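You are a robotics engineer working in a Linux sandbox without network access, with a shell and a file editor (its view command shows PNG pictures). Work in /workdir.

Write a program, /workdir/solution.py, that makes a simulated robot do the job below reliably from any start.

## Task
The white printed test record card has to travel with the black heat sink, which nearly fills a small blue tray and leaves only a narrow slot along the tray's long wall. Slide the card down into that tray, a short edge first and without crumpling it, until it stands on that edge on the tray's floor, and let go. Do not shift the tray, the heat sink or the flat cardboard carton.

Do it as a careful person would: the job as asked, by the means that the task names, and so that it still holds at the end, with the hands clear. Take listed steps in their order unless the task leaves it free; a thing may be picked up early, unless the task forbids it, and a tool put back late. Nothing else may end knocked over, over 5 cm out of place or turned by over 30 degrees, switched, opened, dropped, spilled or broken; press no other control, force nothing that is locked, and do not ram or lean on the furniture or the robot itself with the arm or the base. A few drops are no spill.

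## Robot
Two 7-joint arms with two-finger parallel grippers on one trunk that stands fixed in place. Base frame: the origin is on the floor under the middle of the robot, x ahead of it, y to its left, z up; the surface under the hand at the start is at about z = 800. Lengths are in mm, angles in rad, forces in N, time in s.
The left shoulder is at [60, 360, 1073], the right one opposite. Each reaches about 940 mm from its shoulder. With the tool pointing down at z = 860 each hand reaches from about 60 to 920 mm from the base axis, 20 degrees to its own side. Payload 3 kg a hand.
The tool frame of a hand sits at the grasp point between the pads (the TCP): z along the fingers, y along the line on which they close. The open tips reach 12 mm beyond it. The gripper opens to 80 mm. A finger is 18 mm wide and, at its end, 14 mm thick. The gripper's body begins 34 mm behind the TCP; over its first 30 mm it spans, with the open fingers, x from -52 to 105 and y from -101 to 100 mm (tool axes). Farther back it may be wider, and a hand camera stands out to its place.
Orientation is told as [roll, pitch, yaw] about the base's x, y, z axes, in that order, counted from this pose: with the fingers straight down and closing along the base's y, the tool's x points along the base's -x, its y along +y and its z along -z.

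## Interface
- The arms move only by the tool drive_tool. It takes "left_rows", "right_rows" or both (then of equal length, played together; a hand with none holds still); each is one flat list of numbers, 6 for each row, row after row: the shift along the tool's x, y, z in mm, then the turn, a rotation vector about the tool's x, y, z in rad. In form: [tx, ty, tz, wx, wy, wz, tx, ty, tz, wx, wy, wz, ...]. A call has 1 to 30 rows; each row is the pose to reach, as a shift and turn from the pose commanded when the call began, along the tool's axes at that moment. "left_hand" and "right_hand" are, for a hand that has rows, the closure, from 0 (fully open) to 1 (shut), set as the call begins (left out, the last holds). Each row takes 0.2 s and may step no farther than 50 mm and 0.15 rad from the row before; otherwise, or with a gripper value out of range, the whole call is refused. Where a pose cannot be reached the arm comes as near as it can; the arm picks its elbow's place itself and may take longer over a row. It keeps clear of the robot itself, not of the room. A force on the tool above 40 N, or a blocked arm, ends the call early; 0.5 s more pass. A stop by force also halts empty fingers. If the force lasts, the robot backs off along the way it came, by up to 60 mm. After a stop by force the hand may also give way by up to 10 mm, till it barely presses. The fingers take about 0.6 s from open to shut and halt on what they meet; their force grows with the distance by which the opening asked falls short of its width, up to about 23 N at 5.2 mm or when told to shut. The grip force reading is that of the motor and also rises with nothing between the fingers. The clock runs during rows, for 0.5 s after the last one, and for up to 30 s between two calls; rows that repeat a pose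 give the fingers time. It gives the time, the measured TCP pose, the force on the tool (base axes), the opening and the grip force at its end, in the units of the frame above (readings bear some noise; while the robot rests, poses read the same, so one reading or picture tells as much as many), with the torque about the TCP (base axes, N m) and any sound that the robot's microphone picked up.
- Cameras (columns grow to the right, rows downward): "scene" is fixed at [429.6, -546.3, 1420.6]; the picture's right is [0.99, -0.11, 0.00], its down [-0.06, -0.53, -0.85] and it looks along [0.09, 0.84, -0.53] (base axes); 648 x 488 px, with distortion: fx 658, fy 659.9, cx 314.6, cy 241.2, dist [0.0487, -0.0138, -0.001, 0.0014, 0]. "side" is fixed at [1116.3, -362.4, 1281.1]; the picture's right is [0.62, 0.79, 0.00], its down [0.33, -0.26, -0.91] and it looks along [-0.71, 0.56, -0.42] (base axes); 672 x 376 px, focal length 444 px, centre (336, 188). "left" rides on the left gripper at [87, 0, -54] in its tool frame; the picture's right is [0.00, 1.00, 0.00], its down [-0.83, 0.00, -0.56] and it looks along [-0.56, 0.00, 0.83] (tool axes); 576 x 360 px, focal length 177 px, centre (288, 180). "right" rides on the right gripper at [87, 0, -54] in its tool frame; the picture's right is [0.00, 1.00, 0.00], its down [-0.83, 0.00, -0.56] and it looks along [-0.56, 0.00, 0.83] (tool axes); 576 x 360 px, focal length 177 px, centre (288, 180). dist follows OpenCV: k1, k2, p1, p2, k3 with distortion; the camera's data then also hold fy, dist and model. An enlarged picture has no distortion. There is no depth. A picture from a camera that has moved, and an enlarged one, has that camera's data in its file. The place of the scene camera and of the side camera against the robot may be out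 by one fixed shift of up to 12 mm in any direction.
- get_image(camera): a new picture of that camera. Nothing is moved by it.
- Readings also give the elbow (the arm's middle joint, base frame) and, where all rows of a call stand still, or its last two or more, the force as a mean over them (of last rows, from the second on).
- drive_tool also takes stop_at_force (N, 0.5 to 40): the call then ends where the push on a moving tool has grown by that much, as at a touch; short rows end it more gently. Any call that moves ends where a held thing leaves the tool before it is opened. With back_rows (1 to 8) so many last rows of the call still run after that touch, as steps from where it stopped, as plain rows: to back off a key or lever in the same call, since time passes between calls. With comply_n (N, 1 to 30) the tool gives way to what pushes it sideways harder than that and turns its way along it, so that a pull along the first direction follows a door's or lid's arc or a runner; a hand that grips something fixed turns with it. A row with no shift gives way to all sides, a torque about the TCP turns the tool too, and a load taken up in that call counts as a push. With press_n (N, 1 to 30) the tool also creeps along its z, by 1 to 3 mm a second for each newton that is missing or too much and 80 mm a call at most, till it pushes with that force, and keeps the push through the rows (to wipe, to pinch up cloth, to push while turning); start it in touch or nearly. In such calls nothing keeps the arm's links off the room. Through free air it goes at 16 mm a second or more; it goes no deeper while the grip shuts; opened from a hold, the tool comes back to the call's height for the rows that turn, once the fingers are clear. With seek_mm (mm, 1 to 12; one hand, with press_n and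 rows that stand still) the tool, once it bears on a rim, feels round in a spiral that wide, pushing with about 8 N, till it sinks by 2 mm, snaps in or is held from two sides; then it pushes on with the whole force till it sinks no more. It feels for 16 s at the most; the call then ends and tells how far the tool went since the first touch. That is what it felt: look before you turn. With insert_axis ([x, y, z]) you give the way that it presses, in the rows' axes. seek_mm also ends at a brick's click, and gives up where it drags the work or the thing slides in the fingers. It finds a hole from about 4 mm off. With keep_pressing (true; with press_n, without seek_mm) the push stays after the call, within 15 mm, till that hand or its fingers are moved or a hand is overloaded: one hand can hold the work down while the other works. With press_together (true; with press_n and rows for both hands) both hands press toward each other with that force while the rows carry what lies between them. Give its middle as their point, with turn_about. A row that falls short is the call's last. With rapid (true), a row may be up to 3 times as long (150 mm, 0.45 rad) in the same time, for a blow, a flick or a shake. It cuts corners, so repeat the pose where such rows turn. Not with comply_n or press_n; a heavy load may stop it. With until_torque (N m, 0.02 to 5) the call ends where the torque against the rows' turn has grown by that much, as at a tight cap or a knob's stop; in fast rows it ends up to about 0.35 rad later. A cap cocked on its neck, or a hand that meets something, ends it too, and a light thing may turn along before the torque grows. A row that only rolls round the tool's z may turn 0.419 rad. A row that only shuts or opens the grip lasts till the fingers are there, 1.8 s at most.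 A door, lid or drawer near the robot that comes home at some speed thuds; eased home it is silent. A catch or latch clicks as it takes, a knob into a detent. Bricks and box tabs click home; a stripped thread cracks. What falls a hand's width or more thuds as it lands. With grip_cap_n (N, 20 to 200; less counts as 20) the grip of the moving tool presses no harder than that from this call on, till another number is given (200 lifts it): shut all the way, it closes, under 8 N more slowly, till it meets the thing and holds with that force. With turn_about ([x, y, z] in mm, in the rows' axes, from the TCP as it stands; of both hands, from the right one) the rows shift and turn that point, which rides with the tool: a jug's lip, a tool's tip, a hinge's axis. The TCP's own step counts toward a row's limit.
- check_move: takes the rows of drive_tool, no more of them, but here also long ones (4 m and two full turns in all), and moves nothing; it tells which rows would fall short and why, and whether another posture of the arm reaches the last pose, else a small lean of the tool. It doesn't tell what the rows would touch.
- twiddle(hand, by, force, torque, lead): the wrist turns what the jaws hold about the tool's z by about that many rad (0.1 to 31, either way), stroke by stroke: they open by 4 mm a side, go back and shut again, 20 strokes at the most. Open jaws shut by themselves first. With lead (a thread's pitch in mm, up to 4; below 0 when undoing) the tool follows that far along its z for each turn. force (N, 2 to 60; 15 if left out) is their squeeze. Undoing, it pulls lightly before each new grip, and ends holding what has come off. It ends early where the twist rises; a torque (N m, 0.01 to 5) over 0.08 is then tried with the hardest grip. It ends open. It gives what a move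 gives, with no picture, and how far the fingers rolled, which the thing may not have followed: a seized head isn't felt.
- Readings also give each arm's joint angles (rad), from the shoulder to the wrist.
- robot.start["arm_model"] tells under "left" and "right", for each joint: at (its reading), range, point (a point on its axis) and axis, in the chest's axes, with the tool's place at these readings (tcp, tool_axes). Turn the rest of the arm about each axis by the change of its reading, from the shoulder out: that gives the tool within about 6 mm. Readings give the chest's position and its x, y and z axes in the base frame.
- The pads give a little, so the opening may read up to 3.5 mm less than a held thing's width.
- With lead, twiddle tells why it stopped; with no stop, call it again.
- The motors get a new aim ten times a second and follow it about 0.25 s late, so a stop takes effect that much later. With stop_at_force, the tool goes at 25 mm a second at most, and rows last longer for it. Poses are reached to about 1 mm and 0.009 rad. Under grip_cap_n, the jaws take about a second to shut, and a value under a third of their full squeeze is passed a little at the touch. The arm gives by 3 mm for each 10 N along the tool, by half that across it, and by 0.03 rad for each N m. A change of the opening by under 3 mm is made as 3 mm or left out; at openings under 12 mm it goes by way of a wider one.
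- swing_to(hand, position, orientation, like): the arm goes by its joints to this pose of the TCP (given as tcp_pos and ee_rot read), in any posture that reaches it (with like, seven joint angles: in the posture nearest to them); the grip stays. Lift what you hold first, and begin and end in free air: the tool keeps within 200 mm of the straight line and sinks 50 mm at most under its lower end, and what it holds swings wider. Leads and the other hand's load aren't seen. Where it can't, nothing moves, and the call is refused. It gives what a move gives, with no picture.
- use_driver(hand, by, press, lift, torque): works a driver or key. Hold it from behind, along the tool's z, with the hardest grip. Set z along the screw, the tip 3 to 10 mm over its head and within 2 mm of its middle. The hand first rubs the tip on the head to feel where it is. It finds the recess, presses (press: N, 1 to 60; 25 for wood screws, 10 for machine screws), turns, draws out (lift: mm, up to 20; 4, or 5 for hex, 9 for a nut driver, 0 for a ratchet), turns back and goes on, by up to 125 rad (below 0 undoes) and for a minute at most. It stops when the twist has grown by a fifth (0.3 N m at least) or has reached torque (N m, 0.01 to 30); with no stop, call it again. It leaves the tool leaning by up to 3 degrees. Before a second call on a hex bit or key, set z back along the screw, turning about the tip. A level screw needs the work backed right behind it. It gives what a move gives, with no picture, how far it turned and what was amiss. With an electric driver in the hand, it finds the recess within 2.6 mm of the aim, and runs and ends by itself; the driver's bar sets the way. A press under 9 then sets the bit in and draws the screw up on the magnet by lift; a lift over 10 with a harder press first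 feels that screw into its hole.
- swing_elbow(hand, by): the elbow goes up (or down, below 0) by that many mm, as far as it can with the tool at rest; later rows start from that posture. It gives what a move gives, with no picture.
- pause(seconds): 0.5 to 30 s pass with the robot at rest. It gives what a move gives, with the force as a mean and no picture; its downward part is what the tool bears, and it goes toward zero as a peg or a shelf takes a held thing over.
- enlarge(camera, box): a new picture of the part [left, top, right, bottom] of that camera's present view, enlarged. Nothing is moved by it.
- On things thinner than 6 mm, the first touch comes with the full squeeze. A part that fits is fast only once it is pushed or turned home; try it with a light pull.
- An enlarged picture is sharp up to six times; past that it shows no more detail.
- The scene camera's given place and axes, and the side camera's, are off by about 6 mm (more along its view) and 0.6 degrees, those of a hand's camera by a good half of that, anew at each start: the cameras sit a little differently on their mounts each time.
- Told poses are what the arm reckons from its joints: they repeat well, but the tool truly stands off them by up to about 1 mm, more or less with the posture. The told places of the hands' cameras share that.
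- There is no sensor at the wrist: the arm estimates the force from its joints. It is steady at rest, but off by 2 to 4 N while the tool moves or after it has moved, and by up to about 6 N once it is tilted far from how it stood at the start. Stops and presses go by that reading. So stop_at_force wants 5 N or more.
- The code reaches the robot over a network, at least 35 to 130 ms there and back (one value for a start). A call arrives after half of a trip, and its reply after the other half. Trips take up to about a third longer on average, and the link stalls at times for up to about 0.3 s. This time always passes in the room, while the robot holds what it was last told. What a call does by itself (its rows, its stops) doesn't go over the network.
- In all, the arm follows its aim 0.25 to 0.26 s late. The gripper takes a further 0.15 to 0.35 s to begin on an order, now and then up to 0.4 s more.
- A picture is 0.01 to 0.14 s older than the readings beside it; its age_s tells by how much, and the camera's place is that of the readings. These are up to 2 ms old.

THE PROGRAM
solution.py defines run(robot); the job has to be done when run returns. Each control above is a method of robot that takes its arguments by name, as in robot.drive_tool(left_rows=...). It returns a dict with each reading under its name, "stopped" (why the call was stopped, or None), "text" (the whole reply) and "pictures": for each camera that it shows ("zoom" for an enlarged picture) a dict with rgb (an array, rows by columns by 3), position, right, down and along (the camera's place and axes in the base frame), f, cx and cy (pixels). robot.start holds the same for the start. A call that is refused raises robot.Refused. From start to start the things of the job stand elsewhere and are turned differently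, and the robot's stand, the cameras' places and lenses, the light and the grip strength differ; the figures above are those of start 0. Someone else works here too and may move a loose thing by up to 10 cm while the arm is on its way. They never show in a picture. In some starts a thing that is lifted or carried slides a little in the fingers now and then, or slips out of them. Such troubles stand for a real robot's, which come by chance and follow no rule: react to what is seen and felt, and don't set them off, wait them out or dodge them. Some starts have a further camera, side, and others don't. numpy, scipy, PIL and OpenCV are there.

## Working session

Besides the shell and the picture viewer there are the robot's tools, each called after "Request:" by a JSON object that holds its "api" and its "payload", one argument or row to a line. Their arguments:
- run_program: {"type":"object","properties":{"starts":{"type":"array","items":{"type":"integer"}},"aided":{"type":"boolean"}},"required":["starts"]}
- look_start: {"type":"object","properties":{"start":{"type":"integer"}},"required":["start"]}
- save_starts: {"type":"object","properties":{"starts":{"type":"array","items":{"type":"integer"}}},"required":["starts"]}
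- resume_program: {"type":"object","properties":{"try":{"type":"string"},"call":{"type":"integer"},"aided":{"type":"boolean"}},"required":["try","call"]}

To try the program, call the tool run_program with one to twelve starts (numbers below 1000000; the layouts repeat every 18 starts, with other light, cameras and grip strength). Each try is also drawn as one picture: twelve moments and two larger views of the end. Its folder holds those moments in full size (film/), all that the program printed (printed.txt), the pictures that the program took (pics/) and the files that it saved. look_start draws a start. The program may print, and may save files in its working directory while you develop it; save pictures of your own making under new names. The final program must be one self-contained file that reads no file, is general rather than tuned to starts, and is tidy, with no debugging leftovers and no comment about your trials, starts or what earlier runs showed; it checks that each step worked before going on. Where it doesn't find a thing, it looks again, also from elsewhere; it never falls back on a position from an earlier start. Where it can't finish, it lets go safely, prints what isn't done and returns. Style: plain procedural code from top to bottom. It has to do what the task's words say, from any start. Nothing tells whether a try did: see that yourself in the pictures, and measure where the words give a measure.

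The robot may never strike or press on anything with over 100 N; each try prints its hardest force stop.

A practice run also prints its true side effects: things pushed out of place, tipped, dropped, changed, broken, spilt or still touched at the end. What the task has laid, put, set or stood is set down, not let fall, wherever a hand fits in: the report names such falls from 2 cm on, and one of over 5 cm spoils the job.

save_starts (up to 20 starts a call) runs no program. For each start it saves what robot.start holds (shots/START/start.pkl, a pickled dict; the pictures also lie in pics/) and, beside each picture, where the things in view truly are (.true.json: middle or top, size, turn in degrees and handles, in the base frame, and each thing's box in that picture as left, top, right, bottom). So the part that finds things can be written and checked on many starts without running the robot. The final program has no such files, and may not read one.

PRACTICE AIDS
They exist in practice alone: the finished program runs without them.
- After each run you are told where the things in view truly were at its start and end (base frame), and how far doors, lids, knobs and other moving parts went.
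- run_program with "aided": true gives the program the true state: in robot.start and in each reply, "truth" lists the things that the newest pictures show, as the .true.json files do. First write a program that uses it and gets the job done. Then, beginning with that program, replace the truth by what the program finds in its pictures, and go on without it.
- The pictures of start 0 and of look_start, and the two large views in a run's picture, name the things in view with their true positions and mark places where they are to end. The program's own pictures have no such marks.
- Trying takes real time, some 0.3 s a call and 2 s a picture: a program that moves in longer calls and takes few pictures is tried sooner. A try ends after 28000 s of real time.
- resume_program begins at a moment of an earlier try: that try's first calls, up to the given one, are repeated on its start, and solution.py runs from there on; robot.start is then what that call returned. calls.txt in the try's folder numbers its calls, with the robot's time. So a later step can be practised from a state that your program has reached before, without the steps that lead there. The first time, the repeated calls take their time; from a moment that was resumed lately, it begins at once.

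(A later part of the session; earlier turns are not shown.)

Request:
{"api": "run_program", "payload": {
  "starts": [1440,1441,1442,1443,1444,1445,1446,1447,1448,1449,1450,1451]
}}

```text
start 1440: the program ran to its end; ended at 98 s after 58 calls; force stops 0; side effects: none; picture: runs/034_start1440/film.png
truly, at the start (base frame, mm): test record card middle [682.0, 21.0, 800.0], turned 64.0 degrees; small box top [483.0, 200.0, 862.0], turned -45.0 degrees; heat sink middle [488.0, 205.0, 885.0], turned -45.0 degrees; small blue tray middle [483.0, 200.0, 885.0], turned -45.0 degrees; flat carton middle [481.0, 198.0, 829.0], turned -45.0 degrees
truly, at the end (base frame, mm): test record card middle [468.0, 186.0, 936.0], turned -135.0 degrees; small box top [483.0, 200.0, 862.0], turned -45.0 degrees; heat sink middle [488.0, 205.0, 885.0], turned -45.0 degrees; small blue tray middle [483.0, 200.0, 885.0], turned -45.0 degrees; flat carton middle [481.0, 198.0, 829.0], turned -45.0 degrees
The card stands in the slot.

start 1441: the program ran to its end; ended at 104 s after 58 calls; force stops 0; side effects: none; picture: runs/034_start1441/film.png
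truly, at the start (base frame, mm): test record card middle [815.0, -213.0, 800.0], turned 174.0 degrees; small box top [648.0, 153.0, 862.0], turned -45.0 degrees; heat sink middle [653.0, 158.0, 885.0], turned -45.0 degrees; small blue tray middle [648.0, 153.0, 885.0], turned -45.0 degrees; flat carton middle [646.0, 151.0, 829.0], turned -45.0 degrees
truly, at the end (base frame, mm): test record card middle [633.0, 138.0, 936.0], turned 45.0 degrees; small box top [648.0, 153.0, 862.0], turned -45.0 degrees; heat sink middle [653.0, 158.0, 885.0], turned -45.0 degrees; small blue tray middle [648.0, 153.0, 885.0], turned -45.0 degrees
The card stands in the slot.

start 1442: the program ran to its end; ended at 104 s after 58 calls; force stops 0; side effects: none; picture: runs/034_start1442/film.png
truly, at the start (base frame, mm): test record card middle [749.0, -105.0, 800.0], turned 140.0 degrees; small box top [629.0, 124.0, 862.0], turned -45.0 degrees; heat sink middle [634.0, 130.0, 885.0], turned -45.0 degrees; small blue tray middle [629.0, 124.0, 885.0], turned -45.0 degrees; flat carton middle [627.0, 122.0, 829.0], turned -45.0 degrees
truly, at the end (base frame, mm): test record card middle [614.0, 110.0, 936.0], turned 45.0 degrees; small box top [629.0, 124.0, 862.0], turned -45.0 degrees
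The card stands in the slot.

start 1443: the program ran to its end; ended at 92 s after 58 calls; force stops 0; side effects: none; picture: runs/034_start1443/film.png
truly, at the start (base frame, mm): test record card middle [811.0, -122.0, 800.0], turned -127.0 degrees; small box top [469.0, 144.0, 862.0], turned -45.0 degrees; heat sink middle [474.0, 149.0, 885.0], turned -45.0 degrees; small blue tray middle [469.0, 144.0, 885.0], turned -45.0 degrees; flat carton middle [467.0, 141.0, 829.0], turned -45.0 degrees; parts bin middle [778.0, 431.0, 863.0], turned -45.0 degrees; steel pin middle [856.0, 35.0, 804.0], turned -45.0 degrees
truly, at the end (base frame, mm): test record card middle [454.0, 129.0, 936.0], turned 45.0 degrees; small box top [469.0, 144.0, 862.0], turned -45.0 degrees; heat sink middle [474.0, 149.0, 885.0], turned -45.0 degrees; small blue tray middle [469.0, 144.0, 885.0], turned -45.0 degrees; flat carton middle [467.0, 141.0, 829.0], turned -45.0 degrees; blue screw tray middle [651.0, 580.0, 831.0], turned -45.0 degrees
The card stands in the slot.

start 1444: the program ran to its end; ended at 115 s after 68 calls; force stops 0; side effects: none; picture: runs/034_start1444/film.png
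truly, at the start (base frame, mm): test record card middle [861.0, -142.0, 800.0], turned 172.0 degrees; small box top [639.0, 145.0, 862.0], turned -45.0 degrees; heat sink middle [644.0, 150.0, 885.0], turned -45.0 degrees; small blue tray middle [639.0, 145.0, 885.0], turned -45.0 degrees; flat carton middle [637.0, 142.0, 829.0], turned -45.0 degrees; parts bin middle [813.0, 467.0, 863.0], turned -45.0 degrees
truly, at the end (base frame, mm): test record card middle [625.0, 129.0, 936.0], turned 46.0 degrees; small box top [639.0, 145.0, 862.0], turned -45.0 degrees; heat sink middle [644.0, 150.0, 885.0], turned -45.0 degrees
The card stands in the slot.

start 1445: the program ran to its end; ended at 119 s after 65 calls; force stops 0; side effects: none; picture: runs/034_start1445/film.png
truly, at the start (base frame, mm): test record card middle [742.0, -84.0, 800.0], turned -94.0 degrees; small box top [521.0, 162.0, 862.0], turned -45.0 degrees; heat sink middle [526.0, 167.0, 885.0], turned -45.0 degrees; small blue tray middle [521.0, 162.0, 885.0], turned -45.0 degrees; flat carton middle [519.0, 160.0, 829.0], turned -45.0 degrees
truly, at the end (base frame, mm): test record card middle [507.0, 147.0, 936.0], turned 45.0 degrees; small box top [521.0, 162.0, 862.0], turned -45.0 degrees; heat sink middle [526.0, 167.0, 885.0], turned -45.0 degrees; small blue tray middle [521.0, 162.0, 885.0], turned -45.0 degrees; flat carton middle [519.0, 160.0, 829.0], turned -45.0 degrees
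The card stands in the slot.

start 1446: the program ran to its end; ended at 102 s after 64 calls; force stops 0; side effects: none; picture: runs/034_start1446/film.png
truly, at the start (base frame, mm): test record card middle [803.0, -186.0, 800.0], turned 49.0 degrees; small box top [640.0, 74.0, 862.0], turned -45.0 degrees; heat sink middle [645.0, 79.0, 885.0], turned -45.0 degrees; small blue tray middle [640.0, 74.0, 885.0], turned -45.0 degrees; flat carton middle [638.0, 72.0, 829.0], turned -45.0 degrees; parts bin middle [813.0, 396.0, 863.0], turned -45.0 degrees
truly, at the end (base frame, mm): test record card middle [625.0, 60.0, 936.0], turned -135.0 degrees; small box top [640.0, 74.0, 862.0], turned -45.0 degrees; blue screw tray middle [686.0, 544.0, 831.0], turned -45.0 degrees
The card stands in the slot.

start 1447: the program ran to its end; ended at 115 s after 60 calls; force stops 0; side effects: none; picture: runs/034_start1447/film.png
truly, at the start (base frame, mm): test record card middle [817.0, 12.0, 800.0], turned -167.0 degrees; small box top [578.0, 105.0, 862.0], turned -45.0 degrees; heat sink middle [583.0, 110.0, 885.0], turned -45.0 degrees; small blue tray middle [578.0, 105.0, 885.0], turned -45.0 degrees; flat carton middle [576.0, 103.0, 829.0], turned -45.0 degrees; parts bin middle [778.0, 502.0, 863.0], turned -45.0 degrees; blue screw tray middle [650.0, 651.0, 831.0], turned -45.0 degrees
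truly, at the end (base frame, mm): test record card middle [563.0, 90.0, 936.0], turned 45.0 degrees; small box top [578.0, 105.0, 862.0], turned -45.0 degrees; heat sink middle [583.0, 110.0, 885.0], turned -45.0 degrees; small blue tray middle [578.0, 105.0, 885.0], turned -45.0 degrees
The card stands in the slot.

start 1448: the program ran to its end; ended at 102 s after 58 calls; force stops 0; side effects: none; picture: runs/034_start1448/film.png
truly, at the start (base frame, mm): test record card middle [845.0, -175.0, 800.0], turned 57.0 degrees; small box top [546.0, 51.0, 862.0], turned -45.0 degrees; heat sink middle [551.0, 56.0, 885.0], turned -45.0 degrees; small blue tray middle [546.0, 51.0, 885.0], turned -45.0 degrees; flat carton middle [544.0, 49.0, 829.0], turned -45.0 degrees
truly, at the end (base frame, mm): test record card middle [529.0, 37.0, 936.0], turned -135.0 degrees; small box top [546.0, 51.0, 862.0], turned -45.0 degrees; small blue tray middle [546.0, 51.0, 885.0], turned -45.0 degrees; heat sink middle [551.0, 56.0, 885.0], turned -45.0 degrees
The card stands in the slot.

start 1449: the program ran to its end; ended at 109 s after 68 calls; force stops 0; side effects: none; picture: runs/034_start1449/film.png
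truly, at the start (base frame, mm): test record card middle [849.0, -175.0, 800.0], turned 172.0 degrees; small box top [568.0, 115.0, 862.0], turned -45.0 degrees; heat sink middle [573.0, 120.0, 885.0], turned -45.0 degrees; small blue tray middle [568.0, 115.0, 885.0], turned -45.0 degrees; flat carton middle [566.0, 113.0, 829.0], turned -45.0 degrees; parts bin middle [813.0, 467.0, 863.0], turned -45.0 degrees
truly, at the end (base frame, mm): test record card middle [554.0, 100.0, 936.0], turned 45.0 degrees; small box top [568.0, 115.0, 862.0], turned -45.0 degrees; heat sink middle [573.0, 120.0, 885.0], turned -45.0 degrees; small blue tray middle [568.0, 115.0, 885.0], turned -45.0 degrees
The card stands in the slot.

start 1450: the program ran to its end; ended at 140 s after 69 calls; force stops 0; side effects: none; picture: runs/034_start1450/film.png
truly, at the start (base frame, mm): test record card middle [791.0, 94.0, 800.0], turned 129.0 degrees; small box top [525.0, 229.0, 862.0], turned -45.0 degrees; heat sink middle [530.0, 234.0, 885.0], turned -45.0 degrees; small blue tray middle [525.0, 229.0, 885.0], turned -45.0 degrees; flat carton middle [522.0, 227.0, 829.0], turned -45.0 degrees
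truly, at the end (base frame, mm): test record card middle [511.0, 214.0, 936.0], turned -135.0 degrees; small box top [525.0, 229.0, 862.0], turned -45.0 degrees; heat sink middle [530.0, 234.0, 885.0], turned -45.0 degrees; small blue tray middle [525.0, 229.0, 885.0], turned -45.0 degrees; flat carton middle [522.0, 227.0, 829.0], turned -45.0 degrees
The card stands in the slot.

start 1451: the program ran to its end; ended at 139 s after 77 calls; force stops 0; side effects: none; picture: runs/034_start1451/film.png
truly, at the start (base frame, mm): test record card middle [805.0, -185.0, 800.0], turned 137.0 degrees; small box top [526.0, 157.0, 862.0], turned -45.0 degrees; heat sink middle [531.0, 162.0, 885.0], turned -45.0 degrees; small blue tray middle [526.0, 157.0, 885.0], turned -45.0 degrees; flat carton middle [524.0, 155.0, 829.0], turned -45.0 degrees
truly, at the end (base frame, mm): test record card middle [512.0, 143.0, 935.0], turned 45.0 degrees; small box top [526.0, 157.0, 862.0], turned -45.0 degrees; heat sink middle [531.0, 162.0, 885.0], turned -45.0 degrees; small blue tray middle [526.0, 157.0, 885.0], turned -45.0 degrees; flat carton middle [524.0, 155.0, 829.0], turned -45.0 degrees
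The card stands in the slot.
```

Request:
{"api": "run_program", "payload": {
  "starts": [1452,1453,1454,1455,1456,1457,7216,30562,160198,424242,555555,808016]
}}

```text
start 1452: the program ran to its end; ended at 116 s after 60 calls; force stops 0; side effects: none; picture: runs/035_start1452/film.png
truly, at the start (base frame, mm): test record card middle [805.0, 40.0, 800.0], turned 66.0 degrees; heat sink middle [552.0, 212.0, 885.0], turned -45.0 degrees; small blue tray middle [547.0, 207.0, 885.0], turned -45.0 degrees; flat carton middle [544.0, 205.0, 829.0], turned -45.0 degrees
truly, at the end (base frame, mm): test record card middle [531.0, 193.0, 936.0], turned -135.0 degrees; small box top [547.0, 207.0, 862.0], turned -45.0 degrees; heat sink middle [552.0, 212.0, 885.0], turned -45.0 degrees; small blue tray middle [547.0, 207.0, 885.0], turned -45.0 degrees; flat carton middle [544.0, 205.0, 829.0], turned -45.0 degrees
The card stands in the slot.

start 1453: the program ran to its end; ended at 106 s after 59 calls; force stops 0; side effects: none; picture: runs/035_start1453/film.png
truly, at the start (base frame, mm): test record card middle [769.0, -25.0, 800.0], turned -166.0 degrees; small box top [625.0, 130.0, 862.0], turned -45.0 degrees; heat sink middle [630.0, 135.0, 885.0], turned -45.0 degrees; small blue tray middle [625.0, 130.0, 885.0], turned -45.0 degrees; flat carton middle [623.0, 128.0, 829.0], turned -45.0 degrees
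truly, at the end (base frame, mm): test record card middle [610.0, 116.0, 936.0], turned 45.0 degrees; small box top [625.0, 130.0, 862.0], turned -45.0 degrees; heat sink middle [630.0, 135.0, 885.0], turned -45.0 degrees
The card stands in the slot.

start 1454: the program ran to its end; ended at 116 s after 62 calls; force stops 0; side effects: none; picture: runs/035_start1454/film.png
truly, at the start (base frame, mm): test record card middle [684.0, 257.0, 800.0], turned 103.0 degrees; small box top [494.0, 190.0, 862.0], turned -45.0 degrees; heat sink middle [499.0, 195.0, 885.0], turned -45.0 degrees; small blue tray middle [494.0, 190.0, 885.0], turned -45.0 degrees; blue screw tray middle [686.0, 615.0, 831.0], turned -45.0 degrees; flat carton middle [491.0, 187.0, 829.0], turned -45.0 degrees; parts bin middle [813.0, 467.0, 863.0], turned -45.0 degrees; steel pin middle [880.0, 81.0, 804.0], turned -45.0 degrees
truly, at the end (base frame, mm): test record card middle [477.0, 175.0, 936.0], turned -135.0 degrees; small box top [494.0, 190.0, 862.0], turned -45.0 degrees; heat sink middle [499.0, 195.0, 885.0], turned -45.0 degrees; small blue tray middle [494.0, 190.0, 885.0], turned -45.0 degrees; flat carton middle [491.0, 187.0, 829.0], turned -45.0 degrees
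The card stands in the slot.

start 1455: the program ran to its end; ended at 92 s after 54 calls; force stops 0; side effects: none; picture: runs/035_start1455/film.png
truly, at the start (base frame, mm): test record card middle [700.0, -23.0, 800.0], turned 50.0 degrees; small box top [460.0, 223.0, 862.0], turned -45.0 degrees; heat sink middle [465.0, 229.0, 885.0], turned -45.0 degrees; small blue tray middle [460.0, 223.0, 885.0], turned -45.0 degrees; flat carton middle [457.0, 221.0, 829.0], turned -45.0 degrees
truly, at the end (base frame, mm): test record card middle [445.0, 209.0, 936.0], turned -135.0 degrees; small box top [460.0, 223.0, 862.0], turned -45.0 degrees; heat sink middle [465.0, 229.0, 885.0], turned -45.0 degrees; small blue tray middle [460.0, 223.0, 885.0], turned -45.0 degrees; flat carton middle [457.0, 221.0, 829.0], turned -45.0 degrees
The card stands in the slot.

start 1456: the program ran to its end; ended at 139 s after 72 calls; force stops 0; side effects: none; picture: runs/035_start1456/film.png
truly, at the start (base frame, mm): test record card middle [914.0, -129.0, 800.0], turned -45.0 degrees; small box top [686.0, 120.0, 862.0], turned -45.0 degrees; heat sink middle [691.0, 125.0, 885.0], turned -45.0 degrees; small blue tray middle [686.0, 120.0, 885.0], turned -45.0 degrees; flat carton middle [684.0, 118.0, 829.0], turned -45.0 degrees
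truly, at the end (base frame, mm): test record card middle [672.0, 104.0, 936.0], turned 46.0 degrees; small box top [686.0, 120.0, 862.0], turned -45.0 degrees
The card stands in the slot.

start 1457: the program ran to its end; ended at 122 s after 70 calls; force stops 0; side effects: none; picture: runs/035_start1457/film.png
truly, at the start (base frame, mm): test record card middle [883.0, -145.0, 800.0], turned 73.0 degrees; small box top [573.0, 111.0, 862.0], turned -45.0 degrees; heat sink middle [578.0, 116.0, 885.0], turned -45.0 degrees; small blue tray middle [573.0, 111.0, 885.0], turned -45.0 degrees; flat carton middle [571.0, 108.0, 829.0], turned -45.0 degrees
truly, at the end (base frame, mm): test record card middle [559.0, 95.0, 936.0], turned -134.0 degrees; small box top [573.0, 111.0, 862.0], turned -45.0 degrees; heat sink middle [578.0, 116.0, 885.0], turned -45.0 degrees; small blue tray middle [573.0, 111.0, 885.0], turned -45.0 degrees
The card stands in the slot.

start 7216: the program ran to its end; ended at 142 s after 71 calls; force stops 0; side effects: none; picture: runs/035_start7216/film.png
truly, at the start (base frame, mm): test record card middle [914.0, -129.0, 800.0], turned -45.0 degrees; small box top [686.0, 121.0, 862.0], turned -45.0 degrees; heat sink middle [691.0, 126.0, 885.0], turned -45.0 degrees; small blue tray middle [686.0, 121.0, 885.0], turned -45.0 degrees; flat carton middle [684.0, 118.0, 829.0], turned -45.0 degrees; parts bin middle [884.0, 467.0, 863.0], turned -45.0 degrees
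truly, at the end (base frame, mm): test record card middle [671.0, 107.0, 936.0], turned 45.0 degrees; small box top [686.0, 120.0, 862.0], turned -45.0 degrees
The card stands in the slot.

start 30562: the program ran to its end; ended at 137 s after 70 calls; force stops 0; side effects: none; picture: runs/035_start30562/film.png
truly, at the start (base frame, mm): test record card middle [914.0, -129.0, 800.0], turned -45.0 degrees; small box top [686.0, 121.0, 862.0], turned -45.0 degrees; heat sink middle [691.0, 126.0, 885.0], turned -45.0 degrees; small blue tray middle [686.0, 121.0, 885.0], turned -45.0 degrees; flat carton middle [684.0, 118.0, 829.0], turned -45.0 degrees
truly, at the end (base frame, mm): test record card middle [670.0, 105.0, 936.0], turned 45.0 degrees; small box top [686.0, 121.0, 862.0], turned -45.0 degrees
The card stands in the slot.

start 160198: the program ran to its end; ended at 156 s after 78 calls; force stops 0; side effects: none; picture: runs/035_start160198/film.png
truly, at the start (base frame, mm): test record card middle [914.0, -129.0, 800.0], turned -45.0 degrees; small box top [686.0, 120.0, 862.0], turned -45.0 degrees; heat sink middle [691.0, 125.0, 885.0], turned -45.0 degrees; small blue tray middle [686.0, 120.0, 885.0], turned -45.0 degrees; flat carton middle [684.0, 118.0, 829.0], turned -45.0 degrees
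truly, at the end (base frame, mm): test record card middle [671.0, 106.0, 936.0], turned 45.0 degrees; small box top [686.0, 120.0, 862.0], turned -45.0 degrees
The card stands in the slot.

start 424242: the program ran to its end; ended at 82 s after 48 calls; force stops 0; side effects: none; picture: runs/035_start424242/film.png
truly, at the start (base frame, mm): test record card middle [682.0, 21.0, 800.0], turned 64.0 degrees; small box top [483.0, 200.0, 862.0], turned -45.0 degrees; heat sink middle [488.0, 205.0, 885.0], turned -45.0 degrees; small blue tray middle [483.0, 200.0, 885.0], turned -45.0 degrees; flat carton middle [481.0, 198.0, 829.0], turned -45.0 degrees
truly, at the end (base frame, mm): test record card middle [469.0, 186.0, 936.0], turned -135.0 degrees; heat sink middle [488.0, 205.0, 885.0], turned -45.0 degrees; small blue tray middle [483.0, 200.0, 885.0], turned -45.0 degrees; flat carton middle [481.0, 198.0, 829.0], turned -45.0 degrees
The card stands in the slot.

start 555555: the program ran to its end; ended at 99 s after 58 calls; force stops 0; side effects: none; picture: runs/035_start555555/film.png
truly, at the start (base frame, mm): test record card middle [811.0, -122.0, 800.0], turned -127.0 degrees; small box top [469.0, 144.0, 862.0], turned -45.0 degrees; heat sink middle [474.0, 149.0, 885.0], turned -45.0 degrees; small blue tray middle [469.0, 144.0, 885.0], turned -45.0 degrees; flat carton middle [467.0, 141.0, 829.0], turned -45.0 degrees
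truly, at the end (base frame, mm): test record card middle [454.0, 129.0, 936.0], turned 45.0 degrees; small box top [469.0, 144.0, 862.0], turned -45.0 degrees; heat sink middle [474.0, 149.0, 885.0], turned -45.0 degrees; small blue tray middle [469.0, 144.0, 885.0], turned -45.0 degrees; flat carton middle [467.0, 141.0, 829.0], turned -45.0 degrees; blue screw tray middle [651.0, 580.0, 831.0], turned -45.0 degrees
The card stands in the slot.

start 808016: the program ran to its end; ended at 126 s after 62 calls; force stops 0; side effects: none; picture: runs/035_start808016/film.png
truly, at the start (base frame, mm): test record card middle [684.0, 257.0, 800.0], turned 103.0 degrees; small box top [494.0, 190.0, 862.0], turned -45.0 degrees; heat sink middle [499.0, 195.0, 885.0], turned -45.0 degrees; small blue tray middle [494.0, 190.0, 885.0], turned -45.0 degrees; flat carton middle [491.0, 188.0, 829.0], turned -45.0 degrees; blue screw tray middle [686.0, 615.0, 831.0], turned -45.0 degrees; parts bin middle [813.0, 467.0, 863.0], turned -45.0 degrees
truly, at the end (base frame, mm): test record card middle [479.0, 176.0, 936.0], turned -135.0 degrees; small box top [494.0, 190.0, 862.0], turned -45.0 degrees; heat sink middle [499.0, 195.0, 885.0], turned -45.0 degrees; small blue tray middle [494.0, 190.0, 885.0], turned -45.0 degrees; flat carton middle [491.0, 188.0, 829.0], turned -45.0 degrees
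The card stands in the slot.
```

View /workdir/runs/034_start1451/film.png

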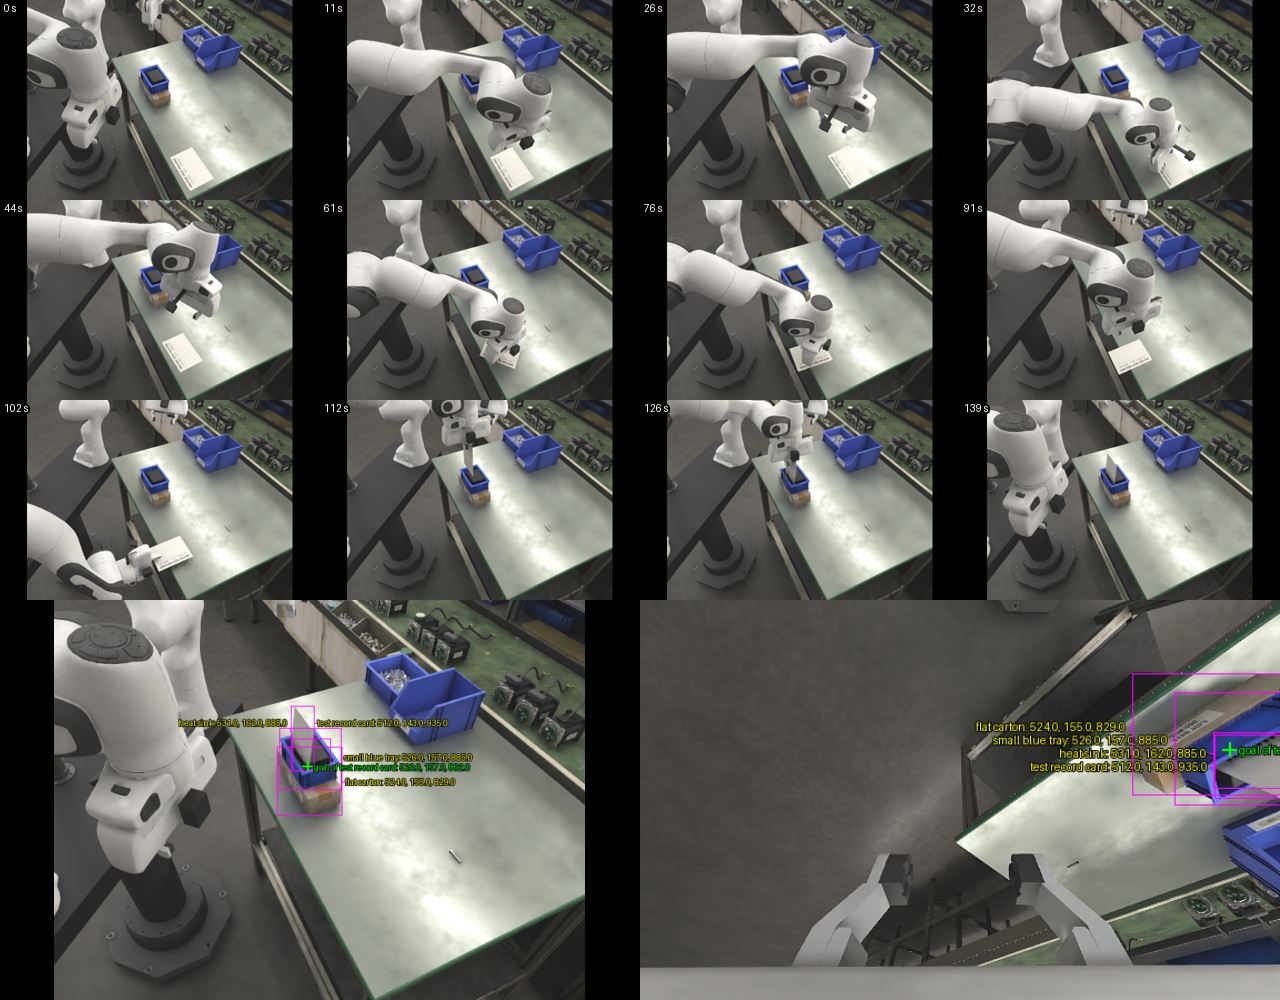

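```bash
cd /workdir && ls runs/035_start160198 && cat runs/035_start160198/calls.txt | cut -c1-170 | head -90; for d in runs/034_* runs/035_*; do echo "$d: $(tr '\n' '|' < $d/printed.txt)"; done; grep -il -E "left the tool|thud|slip" runs/034_*/*.txt runs/035_*/*.txt; cmp solution.py cand_v3.py && echo same
```

```text
calls.txt
film
film.png
pics
printed.txt
solution.py
1 7.8 s drive_tool
2 7.9 s get_image
3 8.1 s enlarge
4 11.2 s drive_tool
5 14.0 s drive_tool
6 14.1 s get_image
7 19.8 s drive_tool
8 24.8 s drive_tool
9 24.8 s get_image
10 25.0 s enlarge
11 26.2 s drive_tool
12 31.2 s drive_tool
13 36.2 s drive_tool
14 36.4 s get_image
15 42.2 s drive_tool
16 46.8 s drive_tool
17 46.9 s get_image
18 47.9 s drive_tool
19 49.6 s drive_tool
20 49.7 s get_image
21 51.1 s drive_tool
22 53.7 s drive_tool
23 54.9 s drive_tool
24 59.6 s drive_tool
25 64.4 s drive_tool
26 64.5 s get_image
27 71.4 s drive_tool
28 71.5 s get_image
29 72.5 s drive_tool
30 74.2 s drive_tool
31 74.2 s get_image
32 75.8 s drive_tool
33 81.8 s drive_tool
34 83.0 s drive_tool
35 87.0 s drive_tool
36 87.1 s get_image
37 92.1 s drive_tool
38 92.2 s get_image
39 93.2 s drive_tool
40 94.6 s drive_tool
41 94.7 s get_image
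42 96.1 s drive_tool
43 98.1 s drive_tool
44 99.2 s drive_tool
45 103.0 s drive_tool
46 103.1 s get_image
47 108.2 s drive_tool
48 108.3 s get_image
49 108.4 s enlarge
50 112.2 s drive_tool
51 112.3 s get_image
52 113.7 s drive_tool
53 116.5 s drive_tool
54 118.3 s drive_tool
55 119.5 s drive_tool
56 123.7 s drive_tool
57 127.9 s drive_tool
58 128.0 s enlarge
59 130.3 s drive_tool
60 130.4 s enlarge
61 133.2 s drive_tool
62 133.3 s enlarge
63 134.9 s drive_tool
64 135.0 s enlarge
65 136.0 s drive_tool
66 136.1 s enlarge
67 137.9 s drive_tool
68 139.7 s drive_tool
69 141.1 s drive_tool
70 142.8 s drive_tool
71 144.2 s drive_tool
72 146.0 s drive_tool
73 149.3 s drive_tool
74 150.1 s drive_tool
75 150.2 s get_image
76 150.2 s enlarge
77 155.0 s drive_tool
78 155.8 s drive_tool
runs/034_start1440: The card stands in the slot.|
runs/034_start1441: The card stands in the slot.|
runs/034_start1442: The card stands in the slot.|
runs/034_start1443: The card stands in the slot.|
runs/034_start1444: The card stands in the slot.|
runs/034_start1445: The card stands in the slot.|
runs/034_start1446: The card stands in the slot.|
runs/034_start1447: The card stands in the slot.|
runs/034_start1448: The card stands in the slot.|
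runs/034_start1449: The card stands in the slot.|
runs/034_start1450: The card stands in the slot.|
runs/034_start1451: The card stands in the slot.|
runs/035_start1452: The card stands in the slot.|
runs/035_start1453: The card stands in the slot.|
runs/035_start1454: The card stands in the slot.|
runs/035_start1455: The card stands in the slot.|
runs/035_start1456: The card stands in the slot.|
runs/035_start1457: The card stands in the slot.|
runs/035_start160198: The card stands in the slot.|
runs/035_start30562: The card stands in the slot.|
runs/035_start424242: The card stands in the slot.|
runs/035_start555555: The card stands in the slot.|
runs/035_start7216: The card stands in the slot.|
runs/035_start808016: The card stands in the slot.|
same
```

View /workdir/runs/035_start160198/film.png

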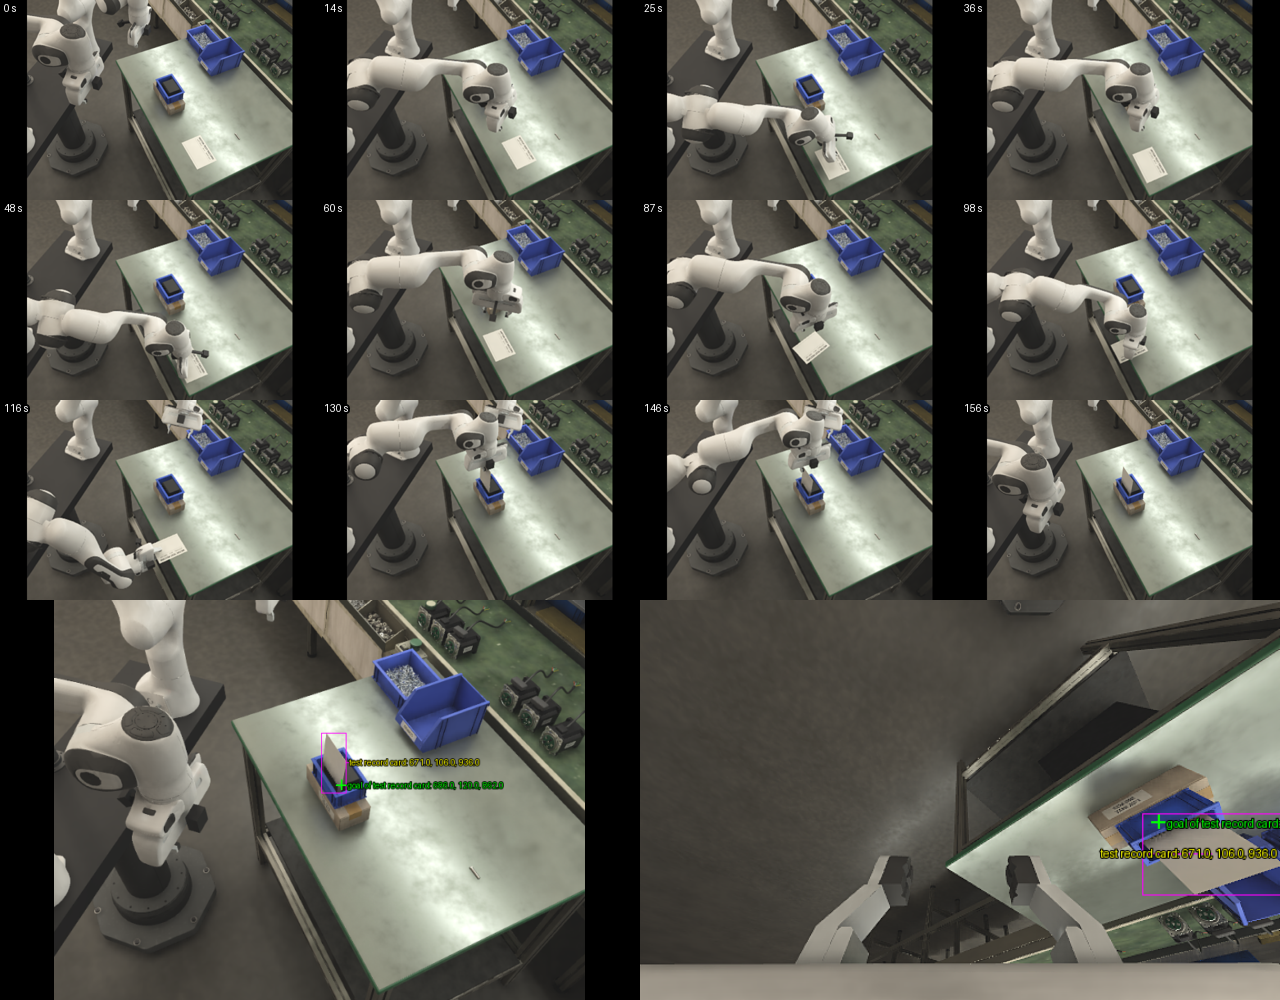

